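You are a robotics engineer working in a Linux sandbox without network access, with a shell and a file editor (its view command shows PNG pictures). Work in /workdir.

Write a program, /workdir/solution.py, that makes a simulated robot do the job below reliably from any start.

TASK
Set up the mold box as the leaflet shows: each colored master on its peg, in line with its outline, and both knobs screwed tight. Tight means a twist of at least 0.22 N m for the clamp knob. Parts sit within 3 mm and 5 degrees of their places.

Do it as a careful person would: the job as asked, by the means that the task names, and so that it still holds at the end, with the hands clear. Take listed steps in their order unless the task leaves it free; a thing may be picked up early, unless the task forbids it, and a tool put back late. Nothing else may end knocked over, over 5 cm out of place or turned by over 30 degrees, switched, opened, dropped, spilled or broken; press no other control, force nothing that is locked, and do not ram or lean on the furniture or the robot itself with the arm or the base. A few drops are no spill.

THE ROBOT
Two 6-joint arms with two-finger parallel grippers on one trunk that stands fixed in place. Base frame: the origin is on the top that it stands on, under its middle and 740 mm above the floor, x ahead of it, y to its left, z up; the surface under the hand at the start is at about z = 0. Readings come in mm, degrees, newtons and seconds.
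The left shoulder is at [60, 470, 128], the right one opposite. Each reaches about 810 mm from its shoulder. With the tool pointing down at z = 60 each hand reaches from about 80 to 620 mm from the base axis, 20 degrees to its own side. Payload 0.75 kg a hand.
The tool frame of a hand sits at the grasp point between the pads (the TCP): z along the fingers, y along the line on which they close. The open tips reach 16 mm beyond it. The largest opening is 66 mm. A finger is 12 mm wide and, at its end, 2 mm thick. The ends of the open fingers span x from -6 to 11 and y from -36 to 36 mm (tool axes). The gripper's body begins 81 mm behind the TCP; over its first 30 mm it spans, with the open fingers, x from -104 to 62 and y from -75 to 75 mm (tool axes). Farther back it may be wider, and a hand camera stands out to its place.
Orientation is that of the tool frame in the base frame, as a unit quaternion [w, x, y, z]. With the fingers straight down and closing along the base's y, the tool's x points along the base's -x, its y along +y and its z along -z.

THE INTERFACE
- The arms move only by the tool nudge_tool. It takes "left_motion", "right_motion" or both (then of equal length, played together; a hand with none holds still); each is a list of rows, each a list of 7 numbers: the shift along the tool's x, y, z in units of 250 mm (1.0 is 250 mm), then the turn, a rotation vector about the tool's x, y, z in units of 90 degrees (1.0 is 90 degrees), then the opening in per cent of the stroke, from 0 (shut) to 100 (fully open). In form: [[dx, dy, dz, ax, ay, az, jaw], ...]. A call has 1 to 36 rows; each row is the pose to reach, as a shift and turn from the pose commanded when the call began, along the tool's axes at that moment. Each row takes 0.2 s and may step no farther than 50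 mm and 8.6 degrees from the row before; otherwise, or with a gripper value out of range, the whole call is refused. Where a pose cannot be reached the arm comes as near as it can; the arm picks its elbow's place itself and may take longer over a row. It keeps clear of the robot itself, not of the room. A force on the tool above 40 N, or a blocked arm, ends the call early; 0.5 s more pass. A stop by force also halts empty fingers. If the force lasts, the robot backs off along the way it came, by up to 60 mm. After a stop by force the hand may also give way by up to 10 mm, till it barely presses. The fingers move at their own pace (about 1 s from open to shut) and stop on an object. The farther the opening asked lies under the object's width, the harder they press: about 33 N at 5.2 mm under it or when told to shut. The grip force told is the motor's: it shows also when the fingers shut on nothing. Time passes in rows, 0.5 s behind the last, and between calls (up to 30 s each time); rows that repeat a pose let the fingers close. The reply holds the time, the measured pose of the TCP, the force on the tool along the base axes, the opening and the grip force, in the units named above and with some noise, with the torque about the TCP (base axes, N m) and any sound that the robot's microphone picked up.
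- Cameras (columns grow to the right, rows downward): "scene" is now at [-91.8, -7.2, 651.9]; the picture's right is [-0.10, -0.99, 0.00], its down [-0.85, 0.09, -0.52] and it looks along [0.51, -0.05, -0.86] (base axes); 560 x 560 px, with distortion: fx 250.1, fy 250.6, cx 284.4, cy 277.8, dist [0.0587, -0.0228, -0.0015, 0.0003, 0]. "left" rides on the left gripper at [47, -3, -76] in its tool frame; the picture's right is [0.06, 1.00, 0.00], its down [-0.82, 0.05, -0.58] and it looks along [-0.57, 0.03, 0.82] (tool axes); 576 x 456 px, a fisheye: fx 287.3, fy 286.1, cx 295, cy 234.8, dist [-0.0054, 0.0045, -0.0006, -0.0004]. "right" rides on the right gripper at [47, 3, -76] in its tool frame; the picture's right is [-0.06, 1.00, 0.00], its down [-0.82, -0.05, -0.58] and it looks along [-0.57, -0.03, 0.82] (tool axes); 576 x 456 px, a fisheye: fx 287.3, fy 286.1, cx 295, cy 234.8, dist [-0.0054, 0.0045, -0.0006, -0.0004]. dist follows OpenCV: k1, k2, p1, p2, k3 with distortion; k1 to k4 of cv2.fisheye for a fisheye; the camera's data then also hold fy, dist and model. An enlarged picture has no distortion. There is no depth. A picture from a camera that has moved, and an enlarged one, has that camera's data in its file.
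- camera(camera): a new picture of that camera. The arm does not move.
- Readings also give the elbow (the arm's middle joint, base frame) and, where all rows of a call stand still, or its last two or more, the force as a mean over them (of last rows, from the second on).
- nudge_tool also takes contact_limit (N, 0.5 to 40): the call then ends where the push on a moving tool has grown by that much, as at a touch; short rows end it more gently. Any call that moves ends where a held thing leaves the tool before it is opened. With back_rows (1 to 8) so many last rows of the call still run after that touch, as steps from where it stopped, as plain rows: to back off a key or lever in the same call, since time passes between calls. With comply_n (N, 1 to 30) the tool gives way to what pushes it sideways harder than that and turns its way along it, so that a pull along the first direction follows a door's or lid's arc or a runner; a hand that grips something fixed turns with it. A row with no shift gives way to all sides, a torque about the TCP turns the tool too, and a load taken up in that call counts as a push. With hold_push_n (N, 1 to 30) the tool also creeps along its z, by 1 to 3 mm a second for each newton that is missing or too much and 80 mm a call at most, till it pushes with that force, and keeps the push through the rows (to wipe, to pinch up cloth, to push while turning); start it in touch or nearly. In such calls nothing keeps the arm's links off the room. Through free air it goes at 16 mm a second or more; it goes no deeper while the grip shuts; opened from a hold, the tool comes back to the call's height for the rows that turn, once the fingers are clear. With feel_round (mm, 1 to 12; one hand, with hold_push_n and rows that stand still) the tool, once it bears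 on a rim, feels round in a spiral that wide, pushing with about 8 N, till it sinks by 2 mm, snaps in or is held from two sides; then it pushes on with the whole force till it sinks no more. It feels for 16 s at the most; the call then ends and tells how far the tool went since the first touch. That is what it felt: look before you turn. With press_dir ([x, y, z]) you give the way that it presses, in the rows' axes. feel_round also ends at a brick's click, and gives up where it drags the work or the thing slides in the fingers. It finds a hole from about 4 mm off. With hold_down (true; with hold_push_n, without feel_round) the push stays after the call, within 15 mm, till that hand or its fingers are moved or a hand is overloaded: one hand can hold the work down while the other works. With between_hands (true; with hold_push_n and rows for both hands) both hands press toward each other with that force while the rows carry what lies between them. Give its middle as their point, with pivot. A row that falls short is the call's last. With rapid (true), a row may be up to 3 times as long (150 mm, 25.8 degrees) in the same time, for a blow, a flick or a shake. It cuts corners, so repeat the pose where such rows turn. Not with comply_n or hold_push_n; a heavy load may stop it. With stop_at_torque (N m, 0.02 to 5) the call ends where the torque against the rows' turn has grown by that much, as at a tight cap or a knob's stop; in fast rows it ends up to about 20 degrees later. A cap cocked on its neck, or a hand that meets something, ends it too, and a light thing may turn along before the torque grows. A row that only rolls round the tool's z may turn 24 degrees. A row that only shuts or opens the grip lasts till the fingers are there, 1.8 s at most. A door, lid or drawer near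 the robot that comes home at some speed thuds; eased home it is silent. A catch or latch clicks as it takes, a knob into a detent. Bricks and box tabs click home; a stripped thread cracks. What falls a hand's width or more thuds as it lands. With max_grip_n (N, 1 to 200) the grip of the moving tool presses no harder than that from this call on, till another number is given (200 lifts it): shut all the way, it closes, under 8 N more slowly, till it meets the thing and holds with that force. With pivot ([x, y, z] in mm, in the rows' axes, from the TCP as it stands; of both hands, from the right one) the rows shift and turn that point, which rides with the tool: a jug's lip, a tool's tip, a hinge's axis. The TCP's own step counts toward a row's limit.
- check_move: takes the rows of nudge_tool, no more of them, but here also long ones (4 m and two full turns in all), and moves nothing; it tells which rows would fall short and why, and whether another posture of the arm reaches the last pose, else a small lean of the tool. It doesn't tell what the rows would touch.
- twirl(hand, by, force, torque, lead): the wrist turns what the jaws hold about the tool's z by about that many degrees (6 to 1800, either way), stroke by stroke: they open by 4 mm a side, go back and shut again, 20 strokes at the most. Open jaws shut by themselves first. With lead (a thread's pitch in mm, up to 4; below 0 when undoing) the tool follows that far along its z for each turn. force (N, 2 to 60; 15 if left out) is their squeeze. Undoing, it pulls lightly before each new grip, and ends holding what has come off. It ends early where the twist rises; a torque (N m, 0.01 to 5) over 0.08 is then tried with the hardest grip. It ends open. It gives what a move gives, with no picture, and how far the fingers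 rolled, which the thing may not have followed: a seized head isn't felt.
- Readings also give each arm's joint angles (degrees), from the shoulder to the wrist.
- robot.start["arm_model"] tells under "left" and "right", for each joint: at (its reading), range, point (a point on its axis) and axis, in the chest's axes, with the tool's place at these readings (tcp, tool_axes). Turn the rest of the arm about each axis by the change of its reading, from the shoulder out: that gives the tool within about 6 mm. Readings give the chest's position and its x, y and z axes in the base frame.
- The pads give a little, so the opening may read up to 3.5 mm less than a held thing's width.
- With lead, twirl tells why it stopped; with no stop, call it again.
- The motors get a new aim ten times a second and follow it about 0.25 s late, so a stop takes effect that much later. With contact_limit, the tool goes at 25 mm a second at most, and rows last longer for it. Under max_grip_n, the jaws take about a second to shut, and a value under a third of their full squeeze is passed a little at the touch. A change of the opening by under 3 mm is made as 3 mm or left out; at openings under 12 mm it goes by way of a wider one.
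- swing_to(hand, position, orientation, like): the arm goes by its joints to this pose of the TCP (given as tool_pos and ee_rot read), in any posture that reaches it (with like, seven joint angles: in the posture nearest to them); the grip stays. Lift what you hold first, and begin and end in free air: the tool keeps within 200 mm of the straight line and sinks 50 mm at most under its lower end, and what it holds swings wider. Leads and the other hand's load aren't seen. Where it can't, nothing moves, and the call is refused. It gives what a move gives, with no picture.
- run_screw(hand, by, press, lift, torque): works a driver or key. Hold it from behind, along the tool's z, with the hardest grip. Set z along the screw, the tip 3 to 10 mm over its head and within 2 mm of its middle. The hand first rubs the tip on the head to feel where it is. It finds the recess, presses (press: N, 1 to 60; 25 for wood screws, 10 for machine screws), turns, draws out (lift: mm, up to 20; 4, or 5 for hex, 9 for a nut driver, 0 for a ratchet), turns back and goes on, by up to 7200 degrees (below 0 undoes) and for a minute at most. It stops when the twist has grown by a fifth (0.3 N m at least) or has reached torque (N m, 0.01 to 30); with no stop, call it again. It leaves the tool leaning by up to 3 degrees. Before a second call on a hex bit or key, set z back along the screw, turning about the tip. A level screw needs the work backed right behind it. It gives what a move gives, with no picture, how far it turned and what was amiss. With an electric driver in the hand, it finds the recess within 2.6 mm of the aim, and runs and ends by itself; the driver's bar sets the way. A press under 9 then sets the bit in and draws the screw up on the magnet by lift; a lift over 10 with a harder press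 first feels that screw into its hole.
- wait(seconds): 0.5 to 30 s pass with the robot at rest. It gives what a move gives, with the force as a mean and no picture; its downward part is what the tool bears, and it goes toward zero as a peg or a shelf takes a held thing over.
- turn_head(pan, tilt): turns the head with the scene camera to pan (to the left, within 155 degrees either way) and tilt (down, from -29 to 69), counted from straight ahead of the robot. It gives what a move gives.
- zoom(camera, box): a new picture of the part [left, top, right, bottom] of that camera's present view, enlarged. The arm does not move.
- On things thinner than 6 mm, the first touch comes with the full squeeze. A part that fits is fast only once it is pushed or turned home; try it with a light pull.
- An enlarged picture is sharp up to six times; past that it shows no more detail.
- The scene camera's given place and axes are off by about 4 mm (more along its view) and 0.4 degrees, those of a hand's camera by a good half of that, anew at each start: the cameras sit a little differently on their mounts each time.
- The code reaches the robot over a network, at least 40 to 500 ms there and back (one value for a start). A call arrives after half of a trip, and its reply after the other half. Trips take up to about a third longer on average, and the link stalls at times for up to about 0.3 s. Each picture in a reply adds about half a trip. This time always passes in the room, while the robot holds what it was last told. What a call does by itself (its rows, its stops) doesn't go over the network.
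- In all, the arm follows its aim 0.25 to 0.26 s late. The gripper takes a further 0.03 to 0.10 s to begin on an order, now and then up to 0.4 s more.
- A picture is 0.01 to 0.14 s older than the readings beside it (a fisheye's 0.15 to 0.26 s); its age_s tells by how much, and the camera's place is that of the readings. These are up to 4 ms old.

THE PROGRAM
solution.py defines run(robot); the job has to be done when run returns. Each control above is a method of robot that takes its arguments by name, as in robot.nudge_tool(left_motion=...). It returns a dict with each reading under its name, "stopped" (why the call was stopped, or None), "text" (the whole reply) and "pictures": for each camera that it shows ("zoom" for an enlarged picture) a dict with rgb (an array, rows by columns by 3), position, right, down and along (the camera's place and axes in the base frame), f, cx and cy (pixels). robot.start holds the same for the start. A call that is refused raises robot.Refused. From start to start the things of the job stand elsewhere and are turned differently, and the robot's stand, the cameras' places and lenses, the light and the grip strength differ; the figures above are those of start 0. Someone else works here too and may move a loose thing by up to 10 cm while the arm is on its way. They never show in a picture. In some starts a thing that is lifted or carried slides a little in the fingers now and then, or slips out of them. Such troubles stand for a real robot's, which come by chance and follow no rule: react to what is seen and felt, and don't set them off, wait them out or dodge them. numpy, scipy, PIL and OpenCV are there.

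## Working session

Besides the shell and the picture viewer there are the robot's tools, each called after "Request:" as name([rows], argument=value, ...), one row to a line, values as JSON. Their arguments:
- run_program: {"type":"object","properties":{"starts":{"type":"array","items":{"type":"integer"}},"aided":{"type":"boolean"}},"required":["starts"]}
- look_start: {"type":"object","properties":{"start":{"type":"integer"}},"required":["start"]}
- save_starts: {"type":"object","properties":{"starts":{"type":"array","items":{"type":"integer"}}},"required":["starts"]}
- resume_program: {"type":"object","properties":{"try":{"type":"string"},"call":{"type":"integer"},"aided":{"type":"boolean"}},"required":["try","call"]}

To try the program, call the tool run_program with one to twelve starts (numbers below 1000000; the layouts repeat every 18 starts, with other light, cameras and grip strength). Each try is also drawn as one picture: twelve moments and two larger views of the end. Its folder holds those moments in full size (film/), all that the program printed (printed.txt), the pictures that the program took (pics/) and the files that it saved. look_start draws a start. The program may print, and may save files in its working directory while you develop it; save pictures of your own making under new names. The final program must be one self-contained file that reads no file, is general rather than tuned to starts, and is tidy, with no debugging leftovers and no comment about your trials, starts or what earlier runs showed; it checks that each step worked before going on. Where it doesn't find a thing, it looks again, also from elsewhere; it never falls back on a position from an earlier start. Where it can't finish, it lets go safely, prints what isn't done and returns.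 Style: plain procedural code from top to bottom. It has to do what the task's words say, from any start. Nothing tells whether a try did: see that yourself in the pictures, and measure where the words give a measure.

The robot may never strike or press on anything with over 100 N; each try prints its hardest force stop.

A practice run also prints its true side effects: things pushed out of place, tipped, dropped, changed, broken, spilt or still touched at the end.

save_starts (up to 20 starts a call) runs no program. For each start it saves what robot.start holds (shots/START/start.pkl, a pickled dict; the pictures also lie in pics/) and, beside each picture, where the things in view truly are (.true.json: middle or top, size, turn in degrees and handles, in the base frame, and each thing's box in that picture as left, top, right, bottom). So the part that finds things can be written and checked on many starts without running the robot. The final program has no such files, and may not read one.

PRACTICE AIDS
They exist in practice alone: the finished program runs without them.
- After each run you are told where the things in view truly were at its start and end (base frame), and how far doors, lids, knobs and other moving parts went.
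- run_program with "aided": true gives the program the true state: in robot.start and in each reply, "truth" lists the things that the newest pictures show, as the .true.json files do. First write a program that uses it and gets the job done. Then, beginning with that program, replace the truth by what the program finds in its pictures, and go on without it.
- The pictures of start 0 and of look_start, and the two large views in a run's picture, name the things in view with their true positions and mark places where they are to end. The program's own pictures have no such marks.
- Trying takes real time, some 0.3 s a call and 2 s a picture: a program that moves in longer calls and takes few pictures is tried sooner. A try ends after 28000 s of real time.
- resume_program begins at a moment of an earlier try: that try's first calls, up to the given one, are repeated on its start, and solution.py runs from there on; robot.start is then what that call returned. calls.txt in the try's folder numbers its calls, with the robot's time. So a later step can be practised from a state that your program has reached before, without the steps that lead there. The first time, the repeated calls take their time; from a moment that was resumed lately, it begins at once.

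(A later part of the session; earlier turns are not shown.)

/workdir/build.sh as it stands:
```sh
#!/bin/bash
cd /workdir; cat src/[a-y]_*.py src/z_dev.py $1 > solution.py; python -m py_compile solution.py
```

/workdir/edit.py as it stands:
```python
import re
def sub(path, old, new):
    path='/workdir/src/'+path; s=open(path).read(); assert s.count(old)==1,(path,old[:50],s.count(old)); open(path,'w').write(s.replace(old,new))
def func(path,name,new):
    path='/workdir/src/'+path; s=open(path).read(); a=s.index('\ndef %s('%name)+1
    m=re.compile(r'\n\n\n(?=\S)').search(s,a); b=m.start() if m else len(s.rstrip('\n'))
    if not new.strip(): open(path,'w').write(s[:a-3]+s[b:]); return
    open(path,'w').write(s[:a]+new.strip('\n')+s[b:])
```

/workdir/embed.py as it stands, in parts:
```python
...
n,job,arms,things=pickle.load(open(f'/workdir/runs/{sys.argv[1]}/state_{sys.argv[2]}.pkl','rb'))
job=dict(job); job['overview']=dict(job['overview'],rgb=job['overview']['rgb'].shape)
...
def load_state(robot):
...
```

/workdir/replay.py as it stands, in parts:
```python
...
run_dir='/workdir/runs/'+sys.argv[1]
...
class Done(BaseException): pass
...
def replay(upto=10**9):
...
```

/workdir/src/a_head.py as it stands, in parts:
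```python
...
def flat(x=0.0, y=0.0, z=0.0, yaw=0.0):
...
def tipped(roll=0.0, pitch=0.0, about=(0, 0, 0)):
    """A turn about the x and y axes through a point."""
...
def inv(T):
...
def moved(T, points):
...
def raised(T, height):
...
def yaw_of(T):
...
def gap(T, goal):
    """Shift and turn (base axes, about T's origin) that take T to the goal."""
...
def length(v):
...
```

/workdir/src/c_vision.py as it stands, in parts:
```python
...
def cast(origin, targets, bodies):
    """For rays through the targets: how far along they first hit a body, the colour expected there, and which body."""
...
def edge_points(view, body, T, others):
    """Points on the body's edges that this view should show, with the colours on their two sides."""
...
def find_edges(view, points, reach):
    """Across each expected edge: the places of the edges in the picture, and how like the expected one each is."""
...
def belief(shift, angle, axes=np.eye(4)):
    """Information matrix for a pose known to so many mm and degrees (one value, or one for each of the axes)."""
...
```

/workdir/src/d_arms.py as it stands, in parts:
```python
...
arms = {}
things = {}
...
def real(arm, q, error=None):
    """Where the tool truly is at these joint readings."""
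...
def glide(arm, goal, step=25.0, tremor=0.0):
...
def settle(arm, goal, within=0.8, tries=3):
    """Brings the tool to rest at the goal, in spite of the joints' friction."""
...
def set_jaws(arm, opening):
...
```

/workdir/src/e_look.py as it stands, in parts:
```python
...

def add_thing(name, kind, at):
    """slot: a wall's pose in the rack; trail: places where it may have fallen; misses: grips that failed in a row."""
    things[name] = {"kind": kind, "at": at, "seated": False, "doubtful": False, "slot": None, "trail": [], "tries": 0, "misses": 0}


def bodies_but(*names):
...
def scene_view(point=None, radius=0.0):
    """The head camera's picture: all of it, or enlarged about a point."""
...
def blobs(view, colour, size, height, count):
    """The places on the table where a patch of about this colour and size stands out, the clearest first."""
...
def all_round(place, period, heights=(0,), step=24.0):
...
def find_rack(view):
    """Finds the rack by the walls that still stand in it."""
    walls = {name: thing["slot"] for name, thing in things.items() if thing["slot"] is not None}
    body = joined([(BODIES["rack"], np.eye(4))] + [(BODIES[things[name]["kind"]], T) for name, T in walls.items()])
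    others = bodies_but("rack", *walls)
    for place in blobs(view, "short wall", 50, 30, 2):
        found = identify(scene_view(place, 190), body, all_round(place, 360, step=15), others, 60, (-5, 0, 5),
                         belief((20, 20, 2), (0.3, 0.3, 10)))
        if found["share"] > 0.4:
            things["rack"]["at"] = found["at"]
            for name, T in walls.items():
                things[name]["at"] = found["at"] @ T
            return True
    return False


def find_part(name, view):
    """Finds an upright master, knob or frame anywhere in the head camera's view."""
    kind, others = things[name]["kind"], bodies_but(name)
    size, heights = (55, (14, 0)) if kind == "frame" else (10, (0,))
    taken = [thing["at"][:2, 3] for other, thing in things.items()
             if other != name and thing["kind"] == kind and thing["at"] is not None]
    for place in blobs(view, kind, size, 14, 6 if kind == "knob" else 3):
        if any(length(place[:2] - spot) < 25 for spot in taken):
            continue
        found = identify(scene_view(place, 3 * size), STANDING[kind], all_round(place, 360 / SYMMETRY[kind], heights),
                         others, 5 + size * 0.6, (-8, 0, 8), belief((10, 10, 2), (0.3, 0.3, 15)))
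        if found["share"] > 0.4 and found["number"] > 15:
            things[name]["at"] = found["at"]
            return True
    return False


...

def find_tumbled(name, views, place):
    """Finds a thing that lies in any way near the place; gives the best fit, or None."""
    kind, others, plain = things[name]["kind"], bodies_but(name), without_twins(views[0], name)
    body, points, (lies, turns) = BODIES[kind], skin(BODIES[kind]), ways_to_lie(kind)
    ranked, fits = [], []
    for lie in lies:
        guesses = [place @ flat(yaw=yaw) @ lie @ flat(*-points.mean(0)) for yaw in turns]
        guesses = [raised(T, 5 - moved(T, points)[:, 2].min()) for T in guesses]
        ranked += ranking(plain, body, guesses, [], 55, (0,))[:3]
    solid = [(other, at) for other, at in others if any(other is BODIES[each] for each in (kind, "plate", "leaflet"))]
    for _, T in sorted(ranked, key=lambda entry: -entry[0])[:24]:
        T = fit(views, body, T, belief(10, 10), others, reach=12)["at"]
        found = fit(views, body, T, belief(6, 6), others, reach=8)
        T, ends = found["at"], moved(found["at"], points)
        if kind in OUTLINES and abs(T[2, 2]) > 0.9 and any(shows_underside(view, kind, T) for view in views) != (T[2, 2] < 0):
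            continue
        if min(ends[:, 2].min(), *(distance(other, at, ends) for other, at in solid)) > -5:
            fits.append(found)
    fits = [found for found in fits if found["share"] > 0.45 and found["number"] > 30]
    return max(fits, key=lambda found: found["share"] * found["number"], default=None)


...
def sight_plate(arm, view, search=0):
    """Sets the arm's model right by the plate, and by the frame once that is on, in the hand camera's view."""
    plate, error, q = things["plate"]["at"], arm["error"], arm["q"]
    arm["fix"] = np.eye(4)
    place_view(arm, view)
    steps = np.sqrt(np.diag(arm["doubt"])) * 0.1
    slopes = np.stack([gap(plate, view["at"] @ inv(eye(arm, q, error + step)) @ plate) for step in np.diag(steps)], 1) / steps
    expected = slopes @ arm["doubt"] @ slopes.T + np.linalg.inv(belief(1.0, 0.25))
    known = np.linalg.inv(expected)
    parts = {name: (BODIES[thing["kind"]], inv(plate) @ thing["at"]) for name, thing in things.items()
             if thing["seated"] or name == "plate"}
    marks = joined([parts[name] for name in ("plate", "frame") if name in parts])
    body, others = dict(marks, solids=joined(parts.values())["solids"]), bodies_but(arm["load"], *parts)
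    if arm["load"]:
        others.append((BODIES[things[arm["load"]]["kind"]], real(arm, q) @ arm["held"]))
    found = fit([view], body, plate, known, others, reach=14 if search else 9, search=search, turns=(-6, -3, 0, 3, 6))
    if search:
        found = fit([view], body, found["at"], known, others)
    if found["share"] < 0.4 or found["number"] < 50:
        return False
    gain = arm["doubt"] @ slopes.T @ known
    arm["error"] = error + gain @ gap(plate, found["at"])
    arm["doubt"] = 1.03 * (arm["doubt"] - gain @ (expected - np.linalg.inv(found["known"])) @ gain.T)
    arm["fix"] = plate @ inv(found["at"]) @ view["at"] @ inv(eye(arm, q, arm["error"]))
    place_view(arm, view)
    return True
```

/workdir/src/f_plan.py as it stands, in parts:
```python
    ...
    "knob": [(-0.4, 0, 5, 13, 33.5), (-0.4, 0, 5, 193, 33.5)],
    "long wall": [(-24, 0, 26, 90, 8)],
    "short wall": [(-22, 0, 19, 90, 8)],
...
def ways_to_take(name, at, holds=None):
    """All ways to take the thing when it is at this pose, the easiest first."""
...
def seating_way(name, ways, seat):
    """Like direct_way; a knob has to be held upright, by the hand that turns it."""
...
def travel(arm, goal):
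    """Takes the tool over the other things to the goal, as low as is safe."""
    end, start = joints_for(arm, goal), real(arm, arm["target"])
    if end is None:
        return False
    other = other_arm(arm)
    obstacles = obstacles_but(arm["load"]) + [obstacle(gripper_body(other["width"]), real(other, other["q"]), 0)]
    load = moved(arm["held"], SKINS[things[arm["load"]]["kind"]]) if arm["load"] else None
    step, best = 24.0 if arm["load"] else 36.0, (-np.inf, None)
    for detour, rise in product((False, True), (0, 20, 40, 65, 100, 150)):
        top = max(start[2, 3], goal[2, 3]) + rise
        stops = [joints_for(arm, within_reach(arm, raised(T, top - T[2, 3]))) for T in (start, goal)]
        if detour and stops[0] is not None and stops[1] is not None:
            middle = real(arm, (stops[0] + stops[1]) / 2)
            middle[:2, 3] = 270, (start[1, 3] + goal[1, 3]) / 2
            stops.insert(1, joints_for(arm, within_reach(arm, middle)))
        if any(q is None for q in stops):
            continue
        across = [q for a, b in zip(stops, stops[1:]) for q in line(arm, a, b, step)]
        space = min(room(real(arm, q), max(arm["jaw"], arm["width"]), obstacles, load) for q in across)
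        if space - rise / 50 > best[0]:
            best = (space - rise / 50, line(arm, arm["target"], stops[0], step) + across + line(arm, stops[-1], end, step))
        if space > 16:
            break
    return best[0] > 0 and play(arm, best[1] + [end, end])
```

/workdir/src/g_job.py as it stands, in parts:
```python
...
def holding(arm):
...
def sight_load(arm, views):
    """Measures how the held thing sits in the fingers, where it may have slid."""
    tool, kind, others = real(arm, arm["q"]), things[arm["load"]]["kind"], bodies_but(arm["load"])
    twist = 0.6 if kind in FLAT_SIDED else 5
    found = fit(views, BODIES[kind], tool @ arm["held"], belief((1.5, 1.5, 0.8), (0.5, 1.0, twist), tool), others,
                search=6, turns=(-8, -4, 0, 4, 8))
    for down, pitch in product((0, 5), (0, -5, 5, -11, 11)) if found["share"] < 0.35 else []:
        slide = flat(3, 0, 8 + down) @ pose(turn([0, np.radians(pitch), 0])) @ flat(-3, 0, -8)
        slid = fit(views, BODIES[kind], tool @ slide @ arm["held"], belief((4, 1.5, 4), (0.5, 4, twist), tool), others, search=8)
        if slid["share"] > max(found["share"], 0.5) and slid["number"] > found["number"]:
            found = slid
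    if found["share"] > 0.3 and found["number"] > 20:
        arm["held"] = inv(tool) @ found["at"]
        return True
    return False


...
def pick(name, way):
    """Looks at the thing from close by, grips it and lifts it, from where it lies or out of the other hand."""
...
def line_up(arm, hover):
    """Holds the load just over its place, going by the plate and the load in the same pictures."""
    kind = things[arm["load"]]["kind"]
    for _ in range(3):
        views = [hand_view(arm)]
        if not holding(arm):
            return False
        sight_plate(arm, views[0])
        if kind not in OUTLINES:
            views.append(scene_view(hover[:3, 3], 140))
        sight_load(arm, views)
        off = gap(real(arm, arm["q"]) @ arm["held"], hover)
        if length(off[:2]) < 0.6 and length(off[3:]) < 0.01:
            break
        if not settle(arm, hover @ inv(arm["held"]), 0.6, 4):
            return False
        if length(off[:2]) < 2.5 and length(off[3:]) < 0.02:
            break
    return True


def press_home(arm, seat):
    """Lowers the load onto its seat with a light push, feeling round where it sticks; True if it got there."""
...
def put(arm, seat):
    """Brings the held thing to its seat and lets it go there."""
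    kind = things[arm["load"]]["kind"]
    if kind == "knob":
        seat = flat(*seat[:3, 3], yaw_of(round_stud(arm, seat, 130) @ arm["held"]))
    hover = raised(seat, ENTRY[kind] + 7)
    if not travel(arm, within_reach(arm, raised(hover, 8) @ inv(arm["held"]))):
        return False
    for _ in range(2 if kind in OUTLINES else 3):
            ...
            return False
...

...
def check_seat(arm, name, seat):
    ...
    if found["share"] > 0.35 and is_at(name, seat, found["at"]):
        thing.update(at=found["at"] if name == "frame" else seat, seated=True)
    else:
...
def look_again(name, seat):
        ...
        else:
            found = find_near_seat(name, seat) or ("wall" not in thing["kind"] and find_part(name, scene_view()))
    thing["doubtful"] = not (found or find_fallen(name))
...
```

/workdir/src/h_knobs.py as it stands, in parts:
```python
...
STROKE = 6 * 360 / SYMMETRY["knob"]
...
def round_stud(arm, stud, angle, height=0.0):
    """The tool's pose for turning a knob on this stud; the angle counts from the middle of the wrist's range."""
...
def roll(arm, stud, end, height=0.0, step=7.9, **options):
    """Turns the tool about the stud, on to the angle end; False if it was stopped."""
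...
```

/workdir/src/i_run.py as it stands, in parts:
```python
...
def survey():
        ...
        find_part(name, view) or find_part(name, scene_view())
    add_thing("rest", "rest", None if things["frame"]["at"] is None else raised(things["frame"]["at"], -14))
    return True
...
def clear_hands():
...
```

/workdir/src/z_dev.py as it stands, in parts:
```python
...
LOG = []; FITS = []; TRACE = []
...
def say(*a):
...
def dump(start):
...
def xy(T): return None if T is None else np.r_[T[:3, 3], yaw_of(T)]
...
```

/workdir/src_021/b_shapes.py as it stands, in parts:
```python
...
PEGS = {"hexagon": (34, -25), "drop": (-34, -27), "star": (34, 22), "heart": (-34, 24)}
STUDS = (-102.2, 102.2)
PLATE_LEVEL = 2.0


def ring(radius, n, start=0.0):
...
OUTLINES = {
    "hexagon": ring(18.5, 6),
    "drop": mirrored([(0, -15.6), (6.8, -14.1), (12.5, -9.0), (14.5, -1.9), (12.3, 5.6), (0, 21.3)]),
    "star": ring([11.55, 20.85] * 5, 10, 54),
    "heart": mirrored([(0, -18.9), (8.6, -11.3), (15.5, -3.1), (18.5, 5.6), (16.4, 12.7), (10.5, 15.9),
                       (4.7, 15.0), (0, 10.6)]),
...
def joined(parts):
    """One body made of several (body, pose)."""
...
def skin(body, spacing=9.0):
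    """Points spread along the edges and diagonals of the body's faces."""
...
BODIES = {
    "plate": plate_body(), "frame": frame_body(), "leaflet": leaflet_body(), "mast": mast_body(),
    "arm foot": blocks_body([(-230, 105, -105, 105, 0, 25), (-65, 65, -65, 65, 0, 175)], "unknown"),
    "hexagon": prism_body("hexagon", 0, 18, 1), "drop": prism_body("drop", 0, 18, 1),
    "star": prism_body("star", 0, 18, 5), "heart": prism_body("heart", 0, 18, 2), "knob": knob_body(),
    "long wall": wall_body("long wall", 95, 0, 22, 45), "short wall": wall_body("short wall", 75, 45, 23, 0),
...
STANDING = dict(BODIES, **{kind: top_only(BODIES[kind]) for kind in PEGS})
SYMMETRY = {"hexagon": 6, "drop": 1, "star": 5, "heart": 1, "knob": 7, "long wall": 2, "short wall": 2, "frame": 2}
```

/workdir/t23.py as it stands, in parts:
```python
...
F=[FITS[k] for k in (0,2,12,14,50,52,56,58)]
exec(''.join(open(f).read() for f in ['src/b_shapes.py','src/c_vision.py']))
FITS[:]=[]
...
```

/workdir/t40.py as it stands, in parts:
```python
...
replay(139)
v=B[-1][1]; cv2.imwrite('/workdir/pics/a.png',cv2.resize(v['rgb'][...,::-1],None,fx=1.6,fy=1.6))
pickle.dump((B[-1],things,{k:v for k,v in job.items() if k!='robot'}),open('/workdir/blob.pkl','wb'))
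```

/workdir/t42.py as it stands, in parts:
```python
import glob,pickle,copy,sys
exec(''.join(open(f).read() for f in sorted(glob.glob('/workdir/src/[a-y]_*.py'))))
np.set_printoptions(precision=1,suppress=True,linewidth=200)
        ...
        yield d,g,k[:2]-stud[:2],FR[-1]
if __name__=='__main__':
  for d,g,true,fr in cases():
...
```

```bash
cd /workdir && cat > grab4.py <<'E'
import copy
_sp=sight_plate; G=[]; MEAS={}; PK=[]
slim=lambda v: dict(v,image=None)
def sight_plate(arm,view,search=0):
    f=sys._getframe(1)
    if f.f_code.co_name=='line_up' and things[arm['load']]['kind'] not in PEGS:
        G.append(dict(n=len(LOG),hand=arm['hand'],arms=copy.deepcopy(arms),things=copy.deepcopy(things),views=[slim(view)],hover=f.f_locals['hover'],truth=LOG[-1][2].get('truth'),meas=dict(MEAS)))
    return _sp(arm,view,search)
_sl=sight_load
def sight_load(arm,views):
    if G and len(views)>1 and G[-1]['n']==len(LOG)-1: G[-1]['views'].append(slim(views[1]))
    return _sl(arm,views)
_cs=check_seat
def check_seat(arm,name,seat):
    _cs(arm,name,seat)
    if things[name]['seated'] and things[name]['kind'] not in OUTLINES: MEAS[name]=FITS[-1][4]
_fit2=fit
def fit(views,body,guess,known,others=(),**k):
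    if sys._getframe(1).f_code.co_name=='sight_thing' and body is BODIES['frame']: PK.append((len(LOG),[slim(v) for v in views],guess,known,others))
    return _fit2(views,body,guess,known,others,**k)
T_=open(run_dir+'/trace.txt').read().split('\n')
last=max(int(l[1:].split(']')[0]) for l in T_ if ' press_home' in l)
replay(last+1)
pickle.dump((G,PK),open(run_dir+'/lineups.pkl','wb'))
E
(for s in 031_start20 031_start25 031_start33 032_start45; do python replay.py $s "exec(open('/workdir/grab4.py').read())"; done) & (for s in 031_start27 032_start47 021_start36 032_start33; do python replay.py $s "exec(open('/workdir/grab4.py').read())"; done); wait; ls -la runs/*/lineups.pkl
```

```text
-rw-r--r-- 1 agent agent 24934705 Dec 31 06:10 runs/021_start36/lineups.pkl
-rw-r--r-- 1 agent agent 22483977 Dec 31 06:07 runs/031_start20/lineups.pkl
-rw-r--r-- 1 agent agent 19918954 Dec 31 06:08 runs/031_start25/lineups.pkl
-rw-r--r-- 1 agent agent 18163318 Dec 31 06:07 runs/031_start27/lineups.pkl
-rw-r--r-- 1 agent agent 32191677 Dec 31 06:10 runs/031_start33/lineups.pkl
-rw-r--r-- 1 agent agent 23927740 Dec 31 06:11 runs/032_start33/lineups.pkl
-rw-r--r-- 1 agent agent 25013977 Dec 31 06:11 runs/032_start45/lineups.pkl
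-rw-r--r-- 1 agent agent 21926034 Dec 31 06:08 runs/032_start47/lineups.pkl
```

```bash
cd /workdir && for s in 33 45; do grep -B9 "start_thread ('', False" runs/032_start$s/trace.txt | sed 's/array//g; s/np\.//g; s/  */ /g' | grep -v "travel (" | cut -c1-90; echo; done
```

```text
[387] settle (True, ([-0. , 0.5, -0. , 0.1, -0.1, -0.2]), ([ 0.5, 0.9, 0.1, 0. , -2. , 1.1
[388] fit#147 sight_plate 0.74 203 [-0.4 -0.5 0.3 -0.2 0.2 -0. ]
[388] fit#148 sight_load 0.92 34 [-0. -0.1 0.3 -0.1 -0. 0.3]
[392] settle (True, ([ 0.2, 0.5, -0.2, -0. , -0.1, -0. ]), ([ 1. , 0.6, -0.3, -0.8, 0.3, 0
[393] settle (True, ([ 0.1, 0. , -0.3, -0. , 0.1, 0.1]), ([ 1.3, 0.4, -0.2, -1.2, 0.3, 0.3
[394] push 12 [ 0.6 -1.2 4.3 -0.6 -0.4 0.2] F [-1. 0.8 8.2] w 32.5
[395] push 7 [-0.6 -1.7 -0.2 -0.5 0.1 0.3] F [-0.8 1.6 8.7] w 32.5
[396] push 5 [-0.3 -1.6 -0.1 -1. -0.3 -0.2] F [-4.5 4.3 5.1] w 32.5
[396] press_home (True, ([-0.3, -1.6, -0.1, -1. , -0.3, -0.2])) 
[402] start_thread ('', False) 
--
[409] fit#152 sight_load 0.70 28 [-0.1 -0. 0.1 0. -0. 1.2]
[412] settle (True, ([-0.1, 0.1, 0.4, -0.2, 0.1, -0.2]), ([ 1.8, 1. , -0.6, -1.2, 0.3, 2.7
[413] fit#153 sight_plate 0.79 210 [-0.2 -0.4 0.4 -0.1 0.2 -0.1]
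[413] fit#154 sight_load 0.71 27 [ 0.1 -0.1 0.1 -0. 0.1 -0.5]
[414] settle (True, ([-0. , 0.4, 0.3, 0.2, -0.1, -0.1]), ([ 1.5, 1.1, -0.3, -0.3, -0.6, 2.
[416] settle (True, ([-0.3, -0.3, 0.2, 0.2, -0.1, -0.1]), ([ 0.7, 0.5, 0.3, 0.9, -2.8, 1.5
[417] push 12 [-0.4 0.7 0.2 0. -0. -0.1] F [-3.4 4.4 1.9] w 32.5
[418] push 6 [-0.3 0.7 0.1 -0.2 -0.3 -0.1] F [-3.4 7.1 6. ] w 32.5
[418] press_home (True, ([-0.3, 0.7, 0.1, -0.2, -0.3, -0.1])) 
[423] start_thread ('', False) 

[306] settle (True, ([-0.5, 0.1, 0.1, -0. , 0.1, -0. ]), ([-0.1, 0.3, 0.9, -0.4, -2.8, -0.
[307] fit#140 sight_plate 0.62 136 [-0.8 -0.4 -0.3 0.1 0.4 0.4]
[307] fit#141 sight_load 0.87 41 [ 0.2 -0.1 0.2 0. -0.5 -0.7]
[311] settle (True, ([-0.2, 0.1, -0.1, 0.1, -0. , 0.1]), ([ 0.3, 0.4, 0.4, -0.2, -0.7, 0.3
[312] settle (True, ([-0.2, -0.4, -0.5, -0.2, -0.2, -0. ]), ([-0.3, 0.3, 0.2, 1. , -0.9, -
[313] push 11 [ 0.2 1.2 4.5 0.3 -0.3 -0.1] F [ 0.2 -0.6 9.2] w 32.4
[314] push 7 [ 1.1 1.2 1.4 0.3 -0.3 -0.4] F [-0.5 -0.7 11.5] w 32.4
[315] push 5 [ 0.9 0.9 0.7 1. -0.6 -0.1] F [-2.4 -5.2 3.7] w 32.4
[315] press_home (True, ([ 0.9, 0.9, 0.7, 1. , -0.6, -0.1])) 
[321] start_thread ('', False) 
```

```bash
cd /workdir && cp -r src src_032 && python - <<'E'
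from edit import *
sub('e_look.py','''    marks = joined([parts[name] for name in ("plate", "frame") if name in parts])
''','''    marks = joined([part for name, part in parts.items() if things[name]["kind"] in MARKS])
''')
sub('e_look.py','"""Sets the arm\'s model right by the plate, and by the frame once that is on, in the hand camera\'s view."""','"""Sets the arm\'s model right by the plate, with the walls and the frame that are on it, in the hand camera\'s view."""')
sub('e_look.py','''def add_thing(''','''MARKS = ("plate", "long wall", "short wall", "frame")


def add_thing(''')
E
cat > t45.py <<'E'
import glob,pickle,copy,sys
exec(''.join(open(f).read() for f in sorted(glob.glob('/workdir/src/[a-y]_*.py'))))
np.set_printoptions(precision=1,suppress=True,linewidth=200)
_fit=fit; F=[]
def fit(*a,**k):
    r=_fit(*a,**k); F.append(r); return r
def load(g,measured):
    arms.clear(); arms.update(copy.deepcopy(g['arms'])); things.clear(); things.update(copy.deepcopy(g['things']))
    if measured:
        for n,T in g['meas'].items(): things[n]['at']=T
    return arms[g['hand']],[dict(v,image=v['rgb'].astype(np.float32)) for v in g['views']]
def cases(kinds):
  for d in sorted(glob.glob('runs/*/lineups.pkl')):
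    G,PK=pickle.load(open(d,'rb'))
    for g in G:
        name=g['arms'][g['hand']]['load']
        if name.rstrip(' 12') in kinds: yield d.split('/')[1].replace('_start','/'),name,g
if __name__=='__main__':
  for d,name,g in cases(sys.argv[1].split(',')):
    out=''
    for MARKS in (("plate","frame"),("plate", "long wall", "short wall", "frame")):
        arm,views=load(g,True)
        ok=sight_plate(arm,views[0]) ; p=F[-1]
        if not ok and len(MARKS)>2: ok=sight_plate(arm,views[0],12); p=F[-1]
        k=len(F); sight_load(arm,views); l=max(F[k:],key=lambda f:f['share'])
        out+=' | %s %.2f %d load %.2f %s'%('TF'[not ok],p['share'],p['number'],l['share'],gap(g['hover'],real(arm,arm['q'])@arm['held'])[:3])
    tr=''
    if g['truth']:
        P=g['things']['plate']['at'][:3,3]; h=g['hover'][:3,3]-P
        c=[np.array(x['centre']) for x in g['truth'] if name.rstrip(' 12') in x['name'] and 'rest' not in x['name']]
        c=max(c,key=lambda v:v[2]); tr=((c[:2]-h[:2]-(35,0))+25)%50-25
    print(d,g['n'],name[0]+name[-1],out,tr)
E
python t45.py frame
```

```text
021/36 248 fe  | F 0.07 6 load 0.22 [ 1.8  0.7 14.7] | T 0.63 105 load 0.21 [ 1.7  0.1 13.4] 
021/36 270 fe  | F 0.44 45 load 0.51 [ 2.3 -2.2  3.5] | T 0.69 150 load 0.51 [ 1.9 -2.   3.5] 
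021/36 276 fe  | T 0.50 52 load 0.60 [-0.5 -0.9 -0. ] | T 0.66 162 load 0.60 [-0.5 -0.8 -0.3] 
031/20 265 fe  | F 0.68 47 load 0.57 [ 1.   0.4 17.3] | T 0.84 143 load 0.55 [ 0.6 -0.1 17.7] [1. 1.]
031/25 278 fe  | F 0.41 37 load 0.76 [ 3.3 -0.  15.6] | T 0.61 134 load 0.73 [ 4.1 -0.1 14.6] [4. 0.]
031/25 284 fe  | F 0.53 48 load 0.75 [-0.7 -0.8 -3.8] | T 0.57 106 load 0.75 [-0.6 -0.7 -4. ] [ 0. -1.]
031/27 248 fe  | F 0.61 43 load 0.58 [ 2.1 -1.4 16.7] | T 0.83 150 load 0.58 [ 2.  -1.4 16.9] [ 2. -1.]
031/27 251 fe  | T 0.59 54 load 0.60 [0.5 1.1 0.4] | T 0.78 161 load 0.55 [0.6 1.  0.1] [1. 1.]
031/33 253 fe  | T 0.59 52 load 0.56 [ 3.6  0.4 16.3] | T 0.70 110 load 0.61 [ 3.5  0.4 16.2] [4. 1.]
031/33 257 fe  | T 0.61 52 load 0.60 [-1.6 -1.7 -1.3] | T 0.70 96 load 0.59 [-1.7 -1.7 -1.3] [-2. -2.]
032/33 267 fe  | T 0.60 52 load 0.54 [ 2.8  0.1 16.6] | T 0.73 105 load 0.53 [ 2.7  0.1 16.5] 
032/33 272 fe  | T 0.72 75 load 0.54 [-1.4 -1.6 -0.5] | T 0.76 120 load 0.54 [-1.3 -1.6 -0.6] 
032/45 253 fe  | T 0.61 59 load 0.52 [ 2.5 -0.5 13.9] | T 0.76 185 load 0.55 [ 2.8  0.3 13.2] 
032/45 259 fe  | F 0.54 49 load 0.59 [ 1.2 -1.8 -0.3] | T 0.65 149 load 0.53 [ 1.1 -1.9 -0.5] 
032/47 320 fe  | F 0.33 26 load 0.27 [ 2.   0.1 12.7] | T 0.66 126 load 0.30 [ 1.8  0.8 12.3] 
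```

```bash
cd /workdir && cat > t46.py <<'E'
from t45 import *
import time
for d in sorted(glob.glob('runs/*/lineups.pkl')):
    G,PK=pickle.load(open(d,'rb'))
    for n,views,guess,known,others in PK[:1]:
        views=[dict(v,image=v['rgb'].astype(np.float32)) for v in views]; out=''
        for search in (13,24):
            t=time.time(); r=fit(views,BODIES['frame'],guess,known,others,search=search,turns=(-12,-6,0,6,12)); out+=' | %.2f %d %s %.1fs'%(r['share'],r['number'],gap(guess,r['at'])*[1,1,1,57,57,57],time.time()-t)
        r=fit(views,BODIES['frame'],r['at'],belief((8,8,6),(3,3,8)),others,search=10,turns=(-2,0,2));  out+=' | %.2f %d %s'%(r['share'],r['number'],gap(guess,r['at'])*[1,1,1,57,57,57])
        print(d[5:16],out)
E
python t46.py
```

```text
021_start36  | 0.64 166 [-4.   3.7 -2.3 -0.3 -1.9 -0.8] 0.2s | 0.64 166 [-4.   3.7 -2.3 -0.3 -1.9 -0.8] 0.5s | 0.70 204 [-3.8  4.  -0.7 -1.2 -3.6 -0.8]
031_start20  | 0.77 183 [ 0.4  1.   0.3  0.1  0.1 -0. ] 0.3s | 0.77 183 [ 0.4  1.   0.3  0.1  0.1 -0. ] 0.5s | 0.76 181 [ 0.4  1.   0.3  0.2  0.1 -0. ]
031_start25  | 0.66 119 [ 2.7 -2.5 -2.7  1.1  0.   0.3] 0.3s | 0.66 119 [ 2.7 -2.5 -2.7  1.1  0.   0.3] 0.5s | 0.67 119 [ 2.7 -2.6 -2.8  1.4  0.4  0.3]
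031_start27  | 0.79 183 [-0.2  0.4 -0.   0.2 -0.2  0. ] 0.3s | 0.79 183 [-0.2  0.4 -0.   0.2 -0.2  0. ] 0.5s | 0.79 183 [-0.2  0.4 -0.   0.2 -0.2  0. ]
031_start33  | 0.75 189 [ 0.7 -0.3 -0.2  0.2 -0.3  0.1] 0.3s | 0.75 189 [ 0.7 -0.3 -0.2  0.2 -0.3  0.1] 0.5s | 0.75 189 [ 0.7 -0.3 -0.3  0.2 -0.4  0.1]
032_start33  | 0.74 186 [ 0.7  0.   0.1  0.2 -0.3  0.1] 0.2s | 0.74 186 [ 0.7  0.   0.1  0.2 -0.3  0.1] 0.5s | 0.74 186 [ 0.7  0.1  0.   0.3 -0.3  0.1]
032_start45  | 0.72 162 [-0.2  0.   0.   0.2 -0.2  0.1] 0.2s | 0.72 162 [-0.2  0.   0.   0.2 -0.2  0.1] 0.4s | 0.72 162 [-0.2  0.  -0.   0.2 -0.3  0.1]
032_start47  | 0.61 151 [-4.7  0.4 -2.9 -0.1 -2.8 -0.8] 0.2s | 0.61 151 [-4.7  0.4 -2.9 -0.1 -2.8 -0.8] 0.4s | 0.64 145 [-4.5  0.5 -1.3 -0.8 -4.5 -0.9]
```

```bash
cd /workdir && cat > t47.py <<'E'
from t45 import *
ims=[]
def overlay(view,body,T,others=(),scale=1):
    im=cv2.resize(view['rgb'],None,fx=scale,fy=scale,interpolation=cv2.INTER_CUBIC)
    pts=edge_points(view,body,T,list(others))
    place,like=find_edges(view,pts,3); ok=((like>.2)&(abs(place)<1.3)).any(1)
    for p,o in zip(pts['pixel'],ok): cv2.circle(im,tuple(np.round(((p+.5)*scale-.5)*16).astype(int)),18,(0,255,0) if o else (255,0,0),-1,cv2.LINE_AA,4)
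    return im
if __name__=='__main__':
  for d in ('021_start36','032_start47','031_start25'):
    G,PK=pickle.load(open('runs/%s/lineups.pkl'%d,'rb'))
    n,views,guess,known,others=PK[0]
    views=[dict(v,image=v['rgb'].astype(np.float32)) for v in views]; R=[]
    for dz,a,b in product((-8,0,8),(-4,0,4),(-4,0,4)):
        g=raised(guess,dz)@tipped(a,b)
        r=fit(views,BODIES['frame'],g,belief(10,4),others,search=20,turns=(-4,0,4),reach=10); R.append((r['share']*r['number'],r))
    R.sort(key=lambda e:-e[0])
    for _,r in R[:3]: print(d,'%.2f %d'%(r['share'],r['number']),gap(guess,r['at'])*[1,1,1,57,57,57],guess[:3,3])
    ims.append(overlay(views[0],BODIES['frame'],R[0][1]['at'],others,1))
    A=G[0]['arms']['right']; print(A['error']*np.r_[[57.3]*6,[1]*6,[57.3]*3])
  cv2.imwrite('pics/a.png',np.hstack(ims)[...,::-1])
E
python t47.py
```

```text
021_start36 0.74 235 [-3.8  4.1 -0.8 -1.9 -3.6 -0.7] [ 242.5 -311.4    4.3]
021_start36 0.73 236 [-3.8  4.1 -0.7 -1.8 -3.6 -0.7] [ 242.5 -311.4    4.3]
021_start36 0.73 233 [-3.9  4.1 -0.9 -1.5 -3.5 -0.7] [ 242.5 -311.4    4.3]
[ 0.5 -0.4  0.  -1.2 -0.4  1.4 -0.8 -1.   1.4  0.3  0.2 -0.8 -0.3  0.1  0.1]
032_start47 0.68 208 [-4.5  1.7 -1.7 -3.7 -4.5 -0.6] [ 274.7 -393.1    4.7]
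032_start47 0.68 200 [-4.4  1.8 -1.2 -4.3 -4.8 -0.6] [ 274.7 -393.1    4.7]
032_start47 0.68 197 [-4.4  1.8 -1.  -4.9 -4.9 -0.5] [ 274.7 -393.1    4.7]
[-0.3  0.2 -0.7  0.5  0.9 -0.5  4.6 -1.2 -0.8 -0.1  1.2  1.8 -0.1  0.1  0.1]
031_start25 0.65 140 [ 3.3 -3.9 -1.6  1.7 -0.6  0.3] [ 181.  -276.8   18.1]
031_start25 0.68 119 [ 2.7 -2.6 -2.8  1.5  0.4  0.3] [ 181.  -276.8   18.1]
031_start25 0.67 118 [ 2.7 -2.6 -2.9  1.5  0.5  0.3] [ 181.  -276.8   18.1]
[-0.9 -0.1  0.   4.1  2.4 -1.6  6.9 -3.8  0.5 -2.1  2.   2.  -0.   0.1  0.1]
```

View /workdir/pics/a.png

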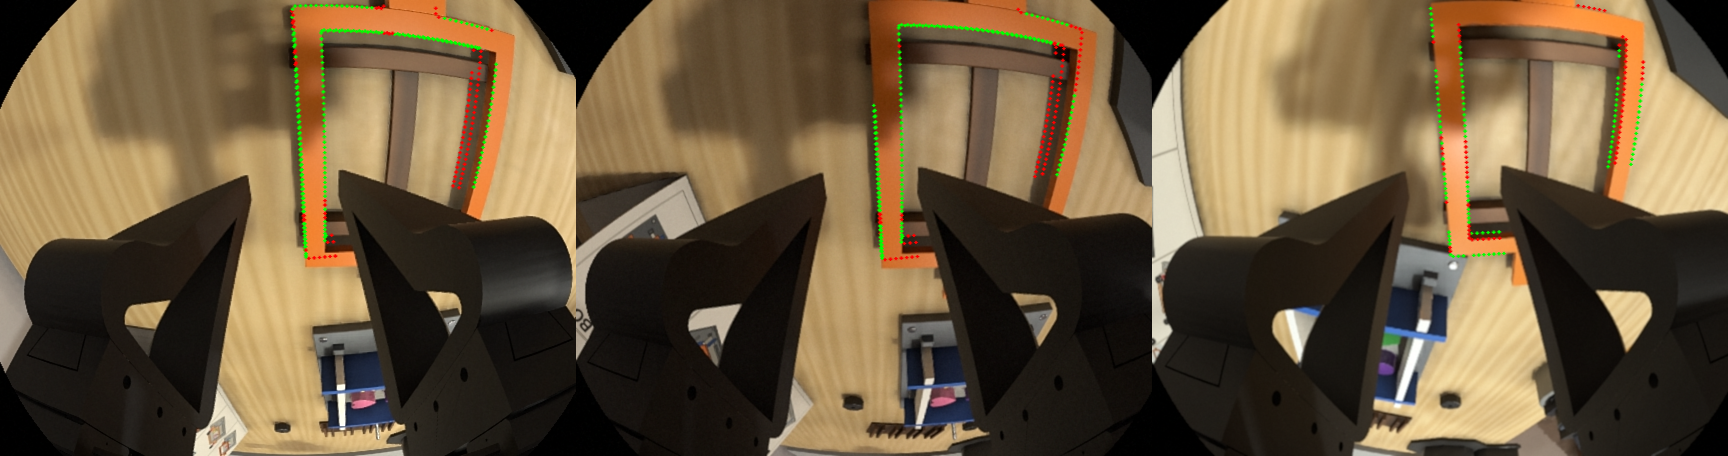

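```bash
cd /workdir && python - <<'E'
from edit import *
sub('e_look.py','''        found = identify(scene_view(place, 3 * size), STANDING[kind], all_round(place, 360 / SYMMETRY[kind], heights),
                         others, 5 + size * 0.6, (-8, 0, 8), belief((10, 10, 2), (0.3, 0.3, 15)))
''','''        close, known = scene_view(place, 3 * size), belief((10, 10, 0.2 if kind == "frame" else 2), (0.3, 0.3, 15))
        found = max((identify(close, STANDING[kind], all_round(place, 360 / SYMMETRY[kind], (z,)), others, 5 + size * 0.6,
                              (-8, 0, 8), known) for z in heights), key=lambda found: found["share"])
''')
E
cat > t48.py <<'E'
_id=identify; O=[]
def identify(view,body,*a):
    r=_id(view,body,*a)
    if body is BODIES['frame']:
        O.append('%.2f %d %s'%(r['share'],r['number'],xy(r.get('at'))))
        if len(O)==2: print(run_dir[-11:],O); raise Done()
    return r
replay(14)
E
for d in runs/021_start36 runs/032* runs/031_start25 runs/021_start3[4589] runs/021_start4*; do echo $(basename $d); done | xargs -P2 -I{} python replay.py {} empty.py "exec(open('/workdir/t48.py').read())"
```

```text
021_start36 ['0.65 378 [ 237.1 -308.6   14.1   84.7]', '0.62 359 [ 244.7 -313.2    0.2   85.2]']
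032_start33 ['0.69 361 [ 295.5 -217.7   14.    90.8]', '0.62 321 [ 303.9 -220.8    0.2   91.1]']
032_start44 ['0.76 401 [ 174.9 -228.2   14.1   88.1]', '0.68 356 [ 180.8 -231.5    0.4   88.3]']
032_start45 ['0.70 388 [ 227.5 -237.1   14.1   77.4]', '0.65 337 [ 235.1 -240.9    0.3   77.5]']
032_start46 ['0.62 323 [ 350.4 -247.2   14.1   82.9]', '0.64 329 [ 360.  -251.     0.2   83. ]']
032_start47 ['0.18 45 [201.1 601.6  14.   -0.2]', '0.11 30 [174.3 565.4   0.   -0.3]']
032_start48 ['0.13 8 [ -43.8 -551.8   14.    83.1]', '0.08 7 [ -34.1 -552.1   -0.    77.4]']
032_start49 ['0.67 331 [ 181.1 -209.4   14.2  112. ]', '0.54 235 [ 188.1 -212.9   -0.   112.6]']
032_start50 ['0.65 370 [ 280.3 -332.6   14.1  111.6]', '0.43 243 [ 286.9 -340.4    0.1  110.9]']
031_start25 ['0.61 293 [ 182.7 -278.3   14.2  107.9]', '0.46 209 [ 187.3 -284.    -0.1  108.3]']
021_start34 ['0.76 448 [ 218.6 -276.9   14.1   95.5]', '0.63 343 [ 225.2 -282.2    0.3   95.3]']
021_start35 ['0.66 346 [ 255.  -271.8   14.1   82.9]', '0.64 329 [ 262.9 -276.     0.2   83.2]']
021_start38 ['0.71 347 [ 166.7 -244.5   14.2  121. ]', '0.47 222 [ 171.  -250.1   -0.   121.3]']
021_start39 ['0.62 360 [ 333.4 -326.3   14.    99.3]', '0.52 296 [ 342.4 -330.6    0.2   99.7]']
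021_start41 ['0.70 404 [ 280.6 -217.7   14.1   96.7]', '0.67 367 [ 288.5 -220.4    0.3   97.1]']Traceback (most recent call last):
  File "/workdir/replay.py", line 50, in <module>
    exec(rest[0] if rest else 'replay(); print("\\n".join(TRACE))')
    ~~~~^^^^^^^^^^^^^^^^^^^^^^^^^^^^^^^^^^^^^^^^^^^^^^^^^^^^^^^^^^^
  File "<string>", line 1, in <module>
  File "<string>", line 8, in <module>
  File "/workdir/replay.py", line 24, in replay
    try: run(Replay(upto))
             ~~~~~~^^^^^^
  File "/workdir/replay.py", line 11, in __init__
    def __init__(s,upto=10**9): s.start,s.log=pickle.load(open(run_dir+'/log.pkl','rb')); s.k=0; s.upto=upto; s.files=sorted((f for f in glob.glob(run_dir+'/pics/*.png') if not f.split('/')[-1].startswith('000_')),key=lambda f:int(f.split('/')[-1].split('_')[0])); s.f=0 if 'arm_model' in s.start and glob.glob(run_dir+'/pics/000_*') else len(s.start['pictures'])
                                                          ~~~~^^^^^^^^^^^^^^^^^^^^^^^^^
FileNotFoundError: [Errno 2] No such file or directory: '/workdir/runs/021_start40/log.pkl'
Traceback (most recent call last):
  File "/workdir/replay.py", line 50, in <module>
    exec(rest[0] if rest else 'replay(); print("\\n".join(TRACE))')
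    ~~~~^^^^^^^^^^^^^^^^^^^^^^^^^^^^^^^^^^^^^^^^^^^^^^^^^^^^^^^^^^^
  File "<string>", line 1, in <module>
  File "<string>", line 8, in <module>
  File "/workdir/replay.py", line 24, in replay
    try: run(Replay(upto))
             ~~~~~~^^^^^^
  File "/workdir/replay.py", line 11, in __init__
    def __init__(s,upto=10**9): s.start,s.log=pickle.load(open(run_dir+'/log.pkl','rb')); s.k=0; s.upto=upto; s.files=sorted((f for f in glob.glob(run_dir+'/pics/*.png') if not f.split('/')[-1].startswith('000_')),key=lambda f:int(f.split('/')[-1].split('_')[0])); s.f=0 if 'arm_model' in s.start and glob.glob(run_dir+'/pics/000_*') else len(s.start['pictures'])
                                                          ~~~~^^^^^^^^^^^^^^^^^^^^^^^^^
FileNotFoundError: [Errno 2] No such file or directory: '/workdir/runs/021_start42/log.pkl'
Traceback (most recent call last):
  File "/workdir/replay.py", line 50, in <module>
    exec(rest[0] if rest else 'replay(); print("\\n".join(TRACE))')
    ~~~~^^^^^^^^^^^^^^^^^^^^^^^^^^^^^^^^^^^^^^^^^^^^^^^^^^^^^^^^^^^
  File "<string>", line 1, in <module>
  File "<string>", line 8, in <module>
  File "/workdir/replay.py", line 24, in replay
    try: run(Replay(upto))
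             ~~~~~~^^^^^^
  File "/workdir/replay.py", line 11, in __init__
    def __init__(s,upto=10**9): s.start,s.log=pickle.load(open(run_dir+'/log.pkl','rb')); s.k=0; s.upto=upto; s.files=sorted((f for f in glob.glob(run_dir+'/pics/*.png') if not f.split('/')[-1].startswith('000_')),key=lambda f:int(f.split('/')[-1].split('_')[0])); s.f=0 if 'arm_model' in s.start and glob.glob(run_dir+'/pics/000_*') else len(s.start['pictures'])
                                                          ~~~~^^^^^^^^^^^^^^^^^^^^^^^^^
FileNotFoundError: [Errno 2] No such file or directory: '/workdir/runs/021_start43/log.pkl'
```

```bash
cd /workdir && python - <<'E'
from edit import *
func('e_look.py','find_part','''def find_part(name, view):
    """Finds an upright master or knob, or the frame on its rest, anywhere in the head camera's view."""
    kind, others = things[name]["kind"], bodies_but(name)
    size, height, doubt = (55, REST_HEIGHT, 0.2) if kind == "frame" else (10, 0, 2)
    taken = [thing["at"][:2, 3] for other, thing in things.items()
             if other != name and thing["kind"] == kind and thing["at"] is not None]
    for place in blobs(view, kind, size, 14, 6 if kind == "knob" else 3):
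        if any(length(place[:2] - spot) < 25 for spot in taken):
            continue
        found = identify(scene_view(place, 3 * size), STANDING[kind], all_round(place, 360 / SYMMETRY[kind], (height,)),
                         others, 5 + size * 0.6, (-8, 0, 8), belief((10, 10, doubt), (0.3, 0.3, 15)))
        if found["share"] > 0.4 and found["number"] > 15:
            things[name]["at"] = found["at"]
            return True
    return False
''')
sub('b_shapes.py','PLATE_LEVEL = 2.0\n','PLATE_LEVEL = 2.0\nREST_HEIGHT = 14.0\n')
sub('i_run.py','raised(things["frame"]["at"], -14)','raised(things["frame"]["at"], -REST_HEIGHT)')
sub('g_job.py','''("wall" not in thing["kind"] and find_part(name, scene_view()))''','''(thing["kind"] in OUTLINES and find_part(name, scene_view()))''')
sub('g_job.py','found["at"] if name == "frame" else seat, seated=True','found["at"] if thing["kind"] in MARKS else seat, seated=True')
sub('g_job.py','''        slid = fit(views, BODIES[kind], tool @ slide @ arm["held"], belief((4, 1.5, 4), (0.5, 4, twist), tool), others, search=8)
''','''        slid = fit(views[::-1], BODIES[kind], tool @ slide @ arm["held"], belief((6, 2, 6), (0.8, 4, twist), tool), others,
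                   search=8 * len(views))
''')
sub('g_job.py','product((0, 5), (0, -5, 5, -11, 11)) if found["share"] < 0.35','product((0, 5, -5), (0, -5, 5, -11, 11)) if found["share"] < 0.35')
sub('g_job.py','''        sight_plate(arm, views[0])
        if kind not in OUTLINES:
            views.append(scene_view(hover[:3, 3], 140))
        sight_load(arm, views)
''','''        sight_plate(arm, views[0]) or sight_plate(arm, views[0], search=12)
        if kind not in OUTLINES:
            views.append(scene_view(hover[:3, 3], 140))
        if not sight_load(arm, views) and kind not in OUTLINES:
            return False
''')
sub('f_plan.py','''    for detour, rise in product((False, True), (0, 20, 40, 65, 100, 150)):
        top = max(start[2, 3], goal[2, 3]) + rise
''','''    for detour, rise in product((False, True), (0, 20, 40, 65, 100, 150, -50, -100)):
        top = max(max(start[2, 3], goal[2, 3]) + rise, min(start[2, 3], goal[2, 3]))
''')
sub('f_plan.py','''        if space - rise / 50 > best[0]:
            best = (space - rise / 50,''','''        if space - abs(rise) / 50 > best[0]:
            best = (space - abs(rise) / 50,''')
sub('e_look.py','''def find_tumbled(''','''def floors_at(name, place):
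    """The heights on which the thing may lie about this place: the table's, and that of what stands there."""
    points = moved(place, skin(BODIES[things[name]["kind"]]) * (1, 1, 0))
    reach = cast(place[:3, 3] + (0, 0, 1e5), points, bodies_but(name, "leaflet", "mast"))[0]
    top = np.percentile(np.clip(1e5 * (1 - reach), 0, 60), 70)
    return (0, top) if top > 8 else (0,)


def find_tumbled(''')
sub('e_look.py','''    for lie in lies:
''','''    for lie, floor in product(lies, floors_at(name, place)):
''')
sub('e_look.py','raised(T, 5 - moved','raised(T, floor + 5 - moved')
func('h_knobs.py','start_thread','''def withstands_pull(arm, seat):
    """Tries the held knob with a light pull, and sets it back."""
    before, fast = real(arm, arm["q"])[2, 3], True
    for pull in (0, 3, 6, 9, 12):
        glide(arm, round_stud(arm, seat, -STROKE / 2, pull), 3)
        fast = real(arm, arm["q"])[2, 3] < before + 3 and holding(arm)
        if not fast or arm["push"] < -14:
            break
    glide(arm, round_stud(arm, seat, -STROKE / 2, 0 if fast else -3), 3, 1.0)
    return fast


def start_thread(arm, seat):
    """Lets the knob right itself on its stud, takes it anew and turns it on; True once the thread holds it."""
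    glide(arm, round_stud(arm, seat, STROKE / 2, -1), 3, 1.0)
    for _ in range(3):
        set_jaws(arm, 52)
        ready = roll(arm, seat, STROKE / 2) and settle(arm, round_stud(arm, seat, STROKE / 2, -1.5), 0.7, 2)
        set_jaws(arm, 0)
        if not (ready and holding(arm) and roll(arm, seat, -STROKE / 2, -6, stop_at_torque=0.45)):
            return False
        if withstands_pull(arm, seat):
            return True
    return False
''')
sub('g_job.py','round_stud(arm, seat, 130)','round_stud(arm, seat, STROKE / 2)')
E
python t45.py frame | grep "021/36 248\|032/47"; cat mkstate.py embed.py main5.py; grep -n "STATE frame" runs/032_start33/trace.txt runs/032_start45/trace.txt
```

```text
021/36 248 fe  | F 0.07 6 load 0.72 [ 1.2  0.2 29.2] | T 0.63 105 load 0.67 [ 1.3  0.2 29. ] 
032/47 320 fe  | F 0.33 26 load 0.81 [ 0.9  3.4 26. ] | T 0.66 126 load 0.82 [ 0.8  3.4 26.1] 
"""python mkstate.py RUN CALL [offset]: replays the run up to that call and saves state_cCALL.pkl"""
import sys
n=int(sys.argv[2]); off=int(sys.argv[3]) if len(sys.argv)>3 else 0; sys.argv=sys.argv[:2]; __name__='x'
exec(open('/workdir/replay.py').read())
_unload=unload
def unload(arm):
    if len(LOG)>=n-off: raise Done()
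    _unload(arm)
replay(n-off)
pickle.dump((n,{k:v for k,v in job.items() if k!='robot'},arms,things),open(run_dir+f'/state_c{n}.pkl','wb'))
print({h:(a['load'],a['width'],a['lost']) for h,a in arms.items()}, TRACE[-2:])
"""python embed.py RUN TAG main.py : builds solution.py with that state embedded (load_state(robot))."""
import sys,pickle,base64,zlib,subprocess
n,job,arms,things=pickle.load(open(f'/workdir/runs/{sys.argv[1]}/state_{sys.argv[2]}.pkl','rb'))
job=dict(job); job['overview']=dict(job['overview'],rgb=job['overview']['rgb'].shape)
blob=base64.b64encode(zlib.compress(pickle.dumps((job,arms,things)))).decode()
open('/workdir/_main.py','w').write(f'''
def load_state(robot):
    import base64,zlib
    j,a,t=pickle.loads(zlib.decompress(base64.b64decode("{blob}")))
    j['overview']['rgb']=np.zeros(j['overview']['rgb'],'u1')
    job.update(j,robot=robot); arms.update(a); things.clear(); things.update(t)
    for x in things.values(): x.setdefault('trail',[]); x.setdefault('tries',0); x.setdefault('misses',0)
'''+open(sys.argv[3]).read())
subprocess.run(['/workdir/build.sh','_main.py'])
print('resume at call',n)
def dev_main(robot):
    load_state(robot)
    plate = things["plate"]["at"]
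    seats = {"long wall 2": plate @ flat(0, 54.5, 10), "long wall 1": plate @ flat(0, -54.5, 10),
             "short wall 2": plate @ flat(74.5, 0, 10, 90), "short wall 1": plate @ flat(-74.5, 0, 10, 90), "frame": plate @ flat(0, 0, 55)}
    DROP.update({"long wall 1": 3, "short wall 2": 4, "short wall 1": 8, "frame": 4})
    say('MISSING', seat_all(seats))
    clear_hands()
runs/032_start33/trace.txt:284:[289] STATE frame
runs/032_start45/trace.txt:265:[276] STATE frame
```

```bash
cd /workdir && cat > main7.py <<'E'
OFFS = [(0, 0), (0, -2), (0, 2), (2, 0), (-2, 0), (1.5, -1.5), (-1.5, 1.5), (0, -1)]
def tk(arm):
    t = job['robot'].camera(camera=arm['hand']).get('truth') or []
    k = [x for x in t if 'knob' in x['name'] and x['centre'][2] > 60]
    return k and (k[0]['centre'], k[0]['tilt'])
_wp = withstands_pull
def withstands_pull(arm, seat):
    r = _wp(arm, seat); say('PULL', r, tk(arm)); return r
def dev_main(robot):
    load_state(robot)
    plate = things["plate"]["at"]
    stud = max((plate @ flat(x, 0, 69.6) for x in STUDS), key=lambda s: s[1, 3])
    for name in ('knob 1', 'knob 2'):
        way = seating_way(name, ways_to_take(name, things[name]['at']), stud)
        if way: break
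    assert pick(name, way); arm = way['arm']
    for off in OFFS:
        seat = flat(*off) @ stud
        seat = flat(*seat[:3, 3], yaw_of(round_stud(arm, seat, STROKE / 2) @ arm["held"]))
        hover = raised(seat, 14)
        travel(arm, raised(hover, 8) @ inv(arm["held"]))
        line_up(arm, hover); settle(arm, raised(seat, 9.5) @ inv(arm["held"]), 0.7, 2)
        ok = press_home(arm, seat); say('TEST', off, 'pressed', ok, tk(arm))
        if ok:
            ok = start_thread(arm, seat); say('TEST', off, 'thread', ok)
            roll(arm, seat, STROKE / 2, 1); set_jaws(arm, 52); roll(arm, seat, -STROKE / 2); settle(arm, round_stud(arm, seat, -STROKE / 2, -1.5), 0.7, 2); set_jaws(arm, 0)
            roll(arm, seat, STROKE / 2, 1)
        here = real(arm, arm["target"]); glide(arm, raised(here, 20), 4, 1.2)
    clear_hands()
E
python embed.py 032_start33 frame main7.py
```

```text
resume at call 289
```

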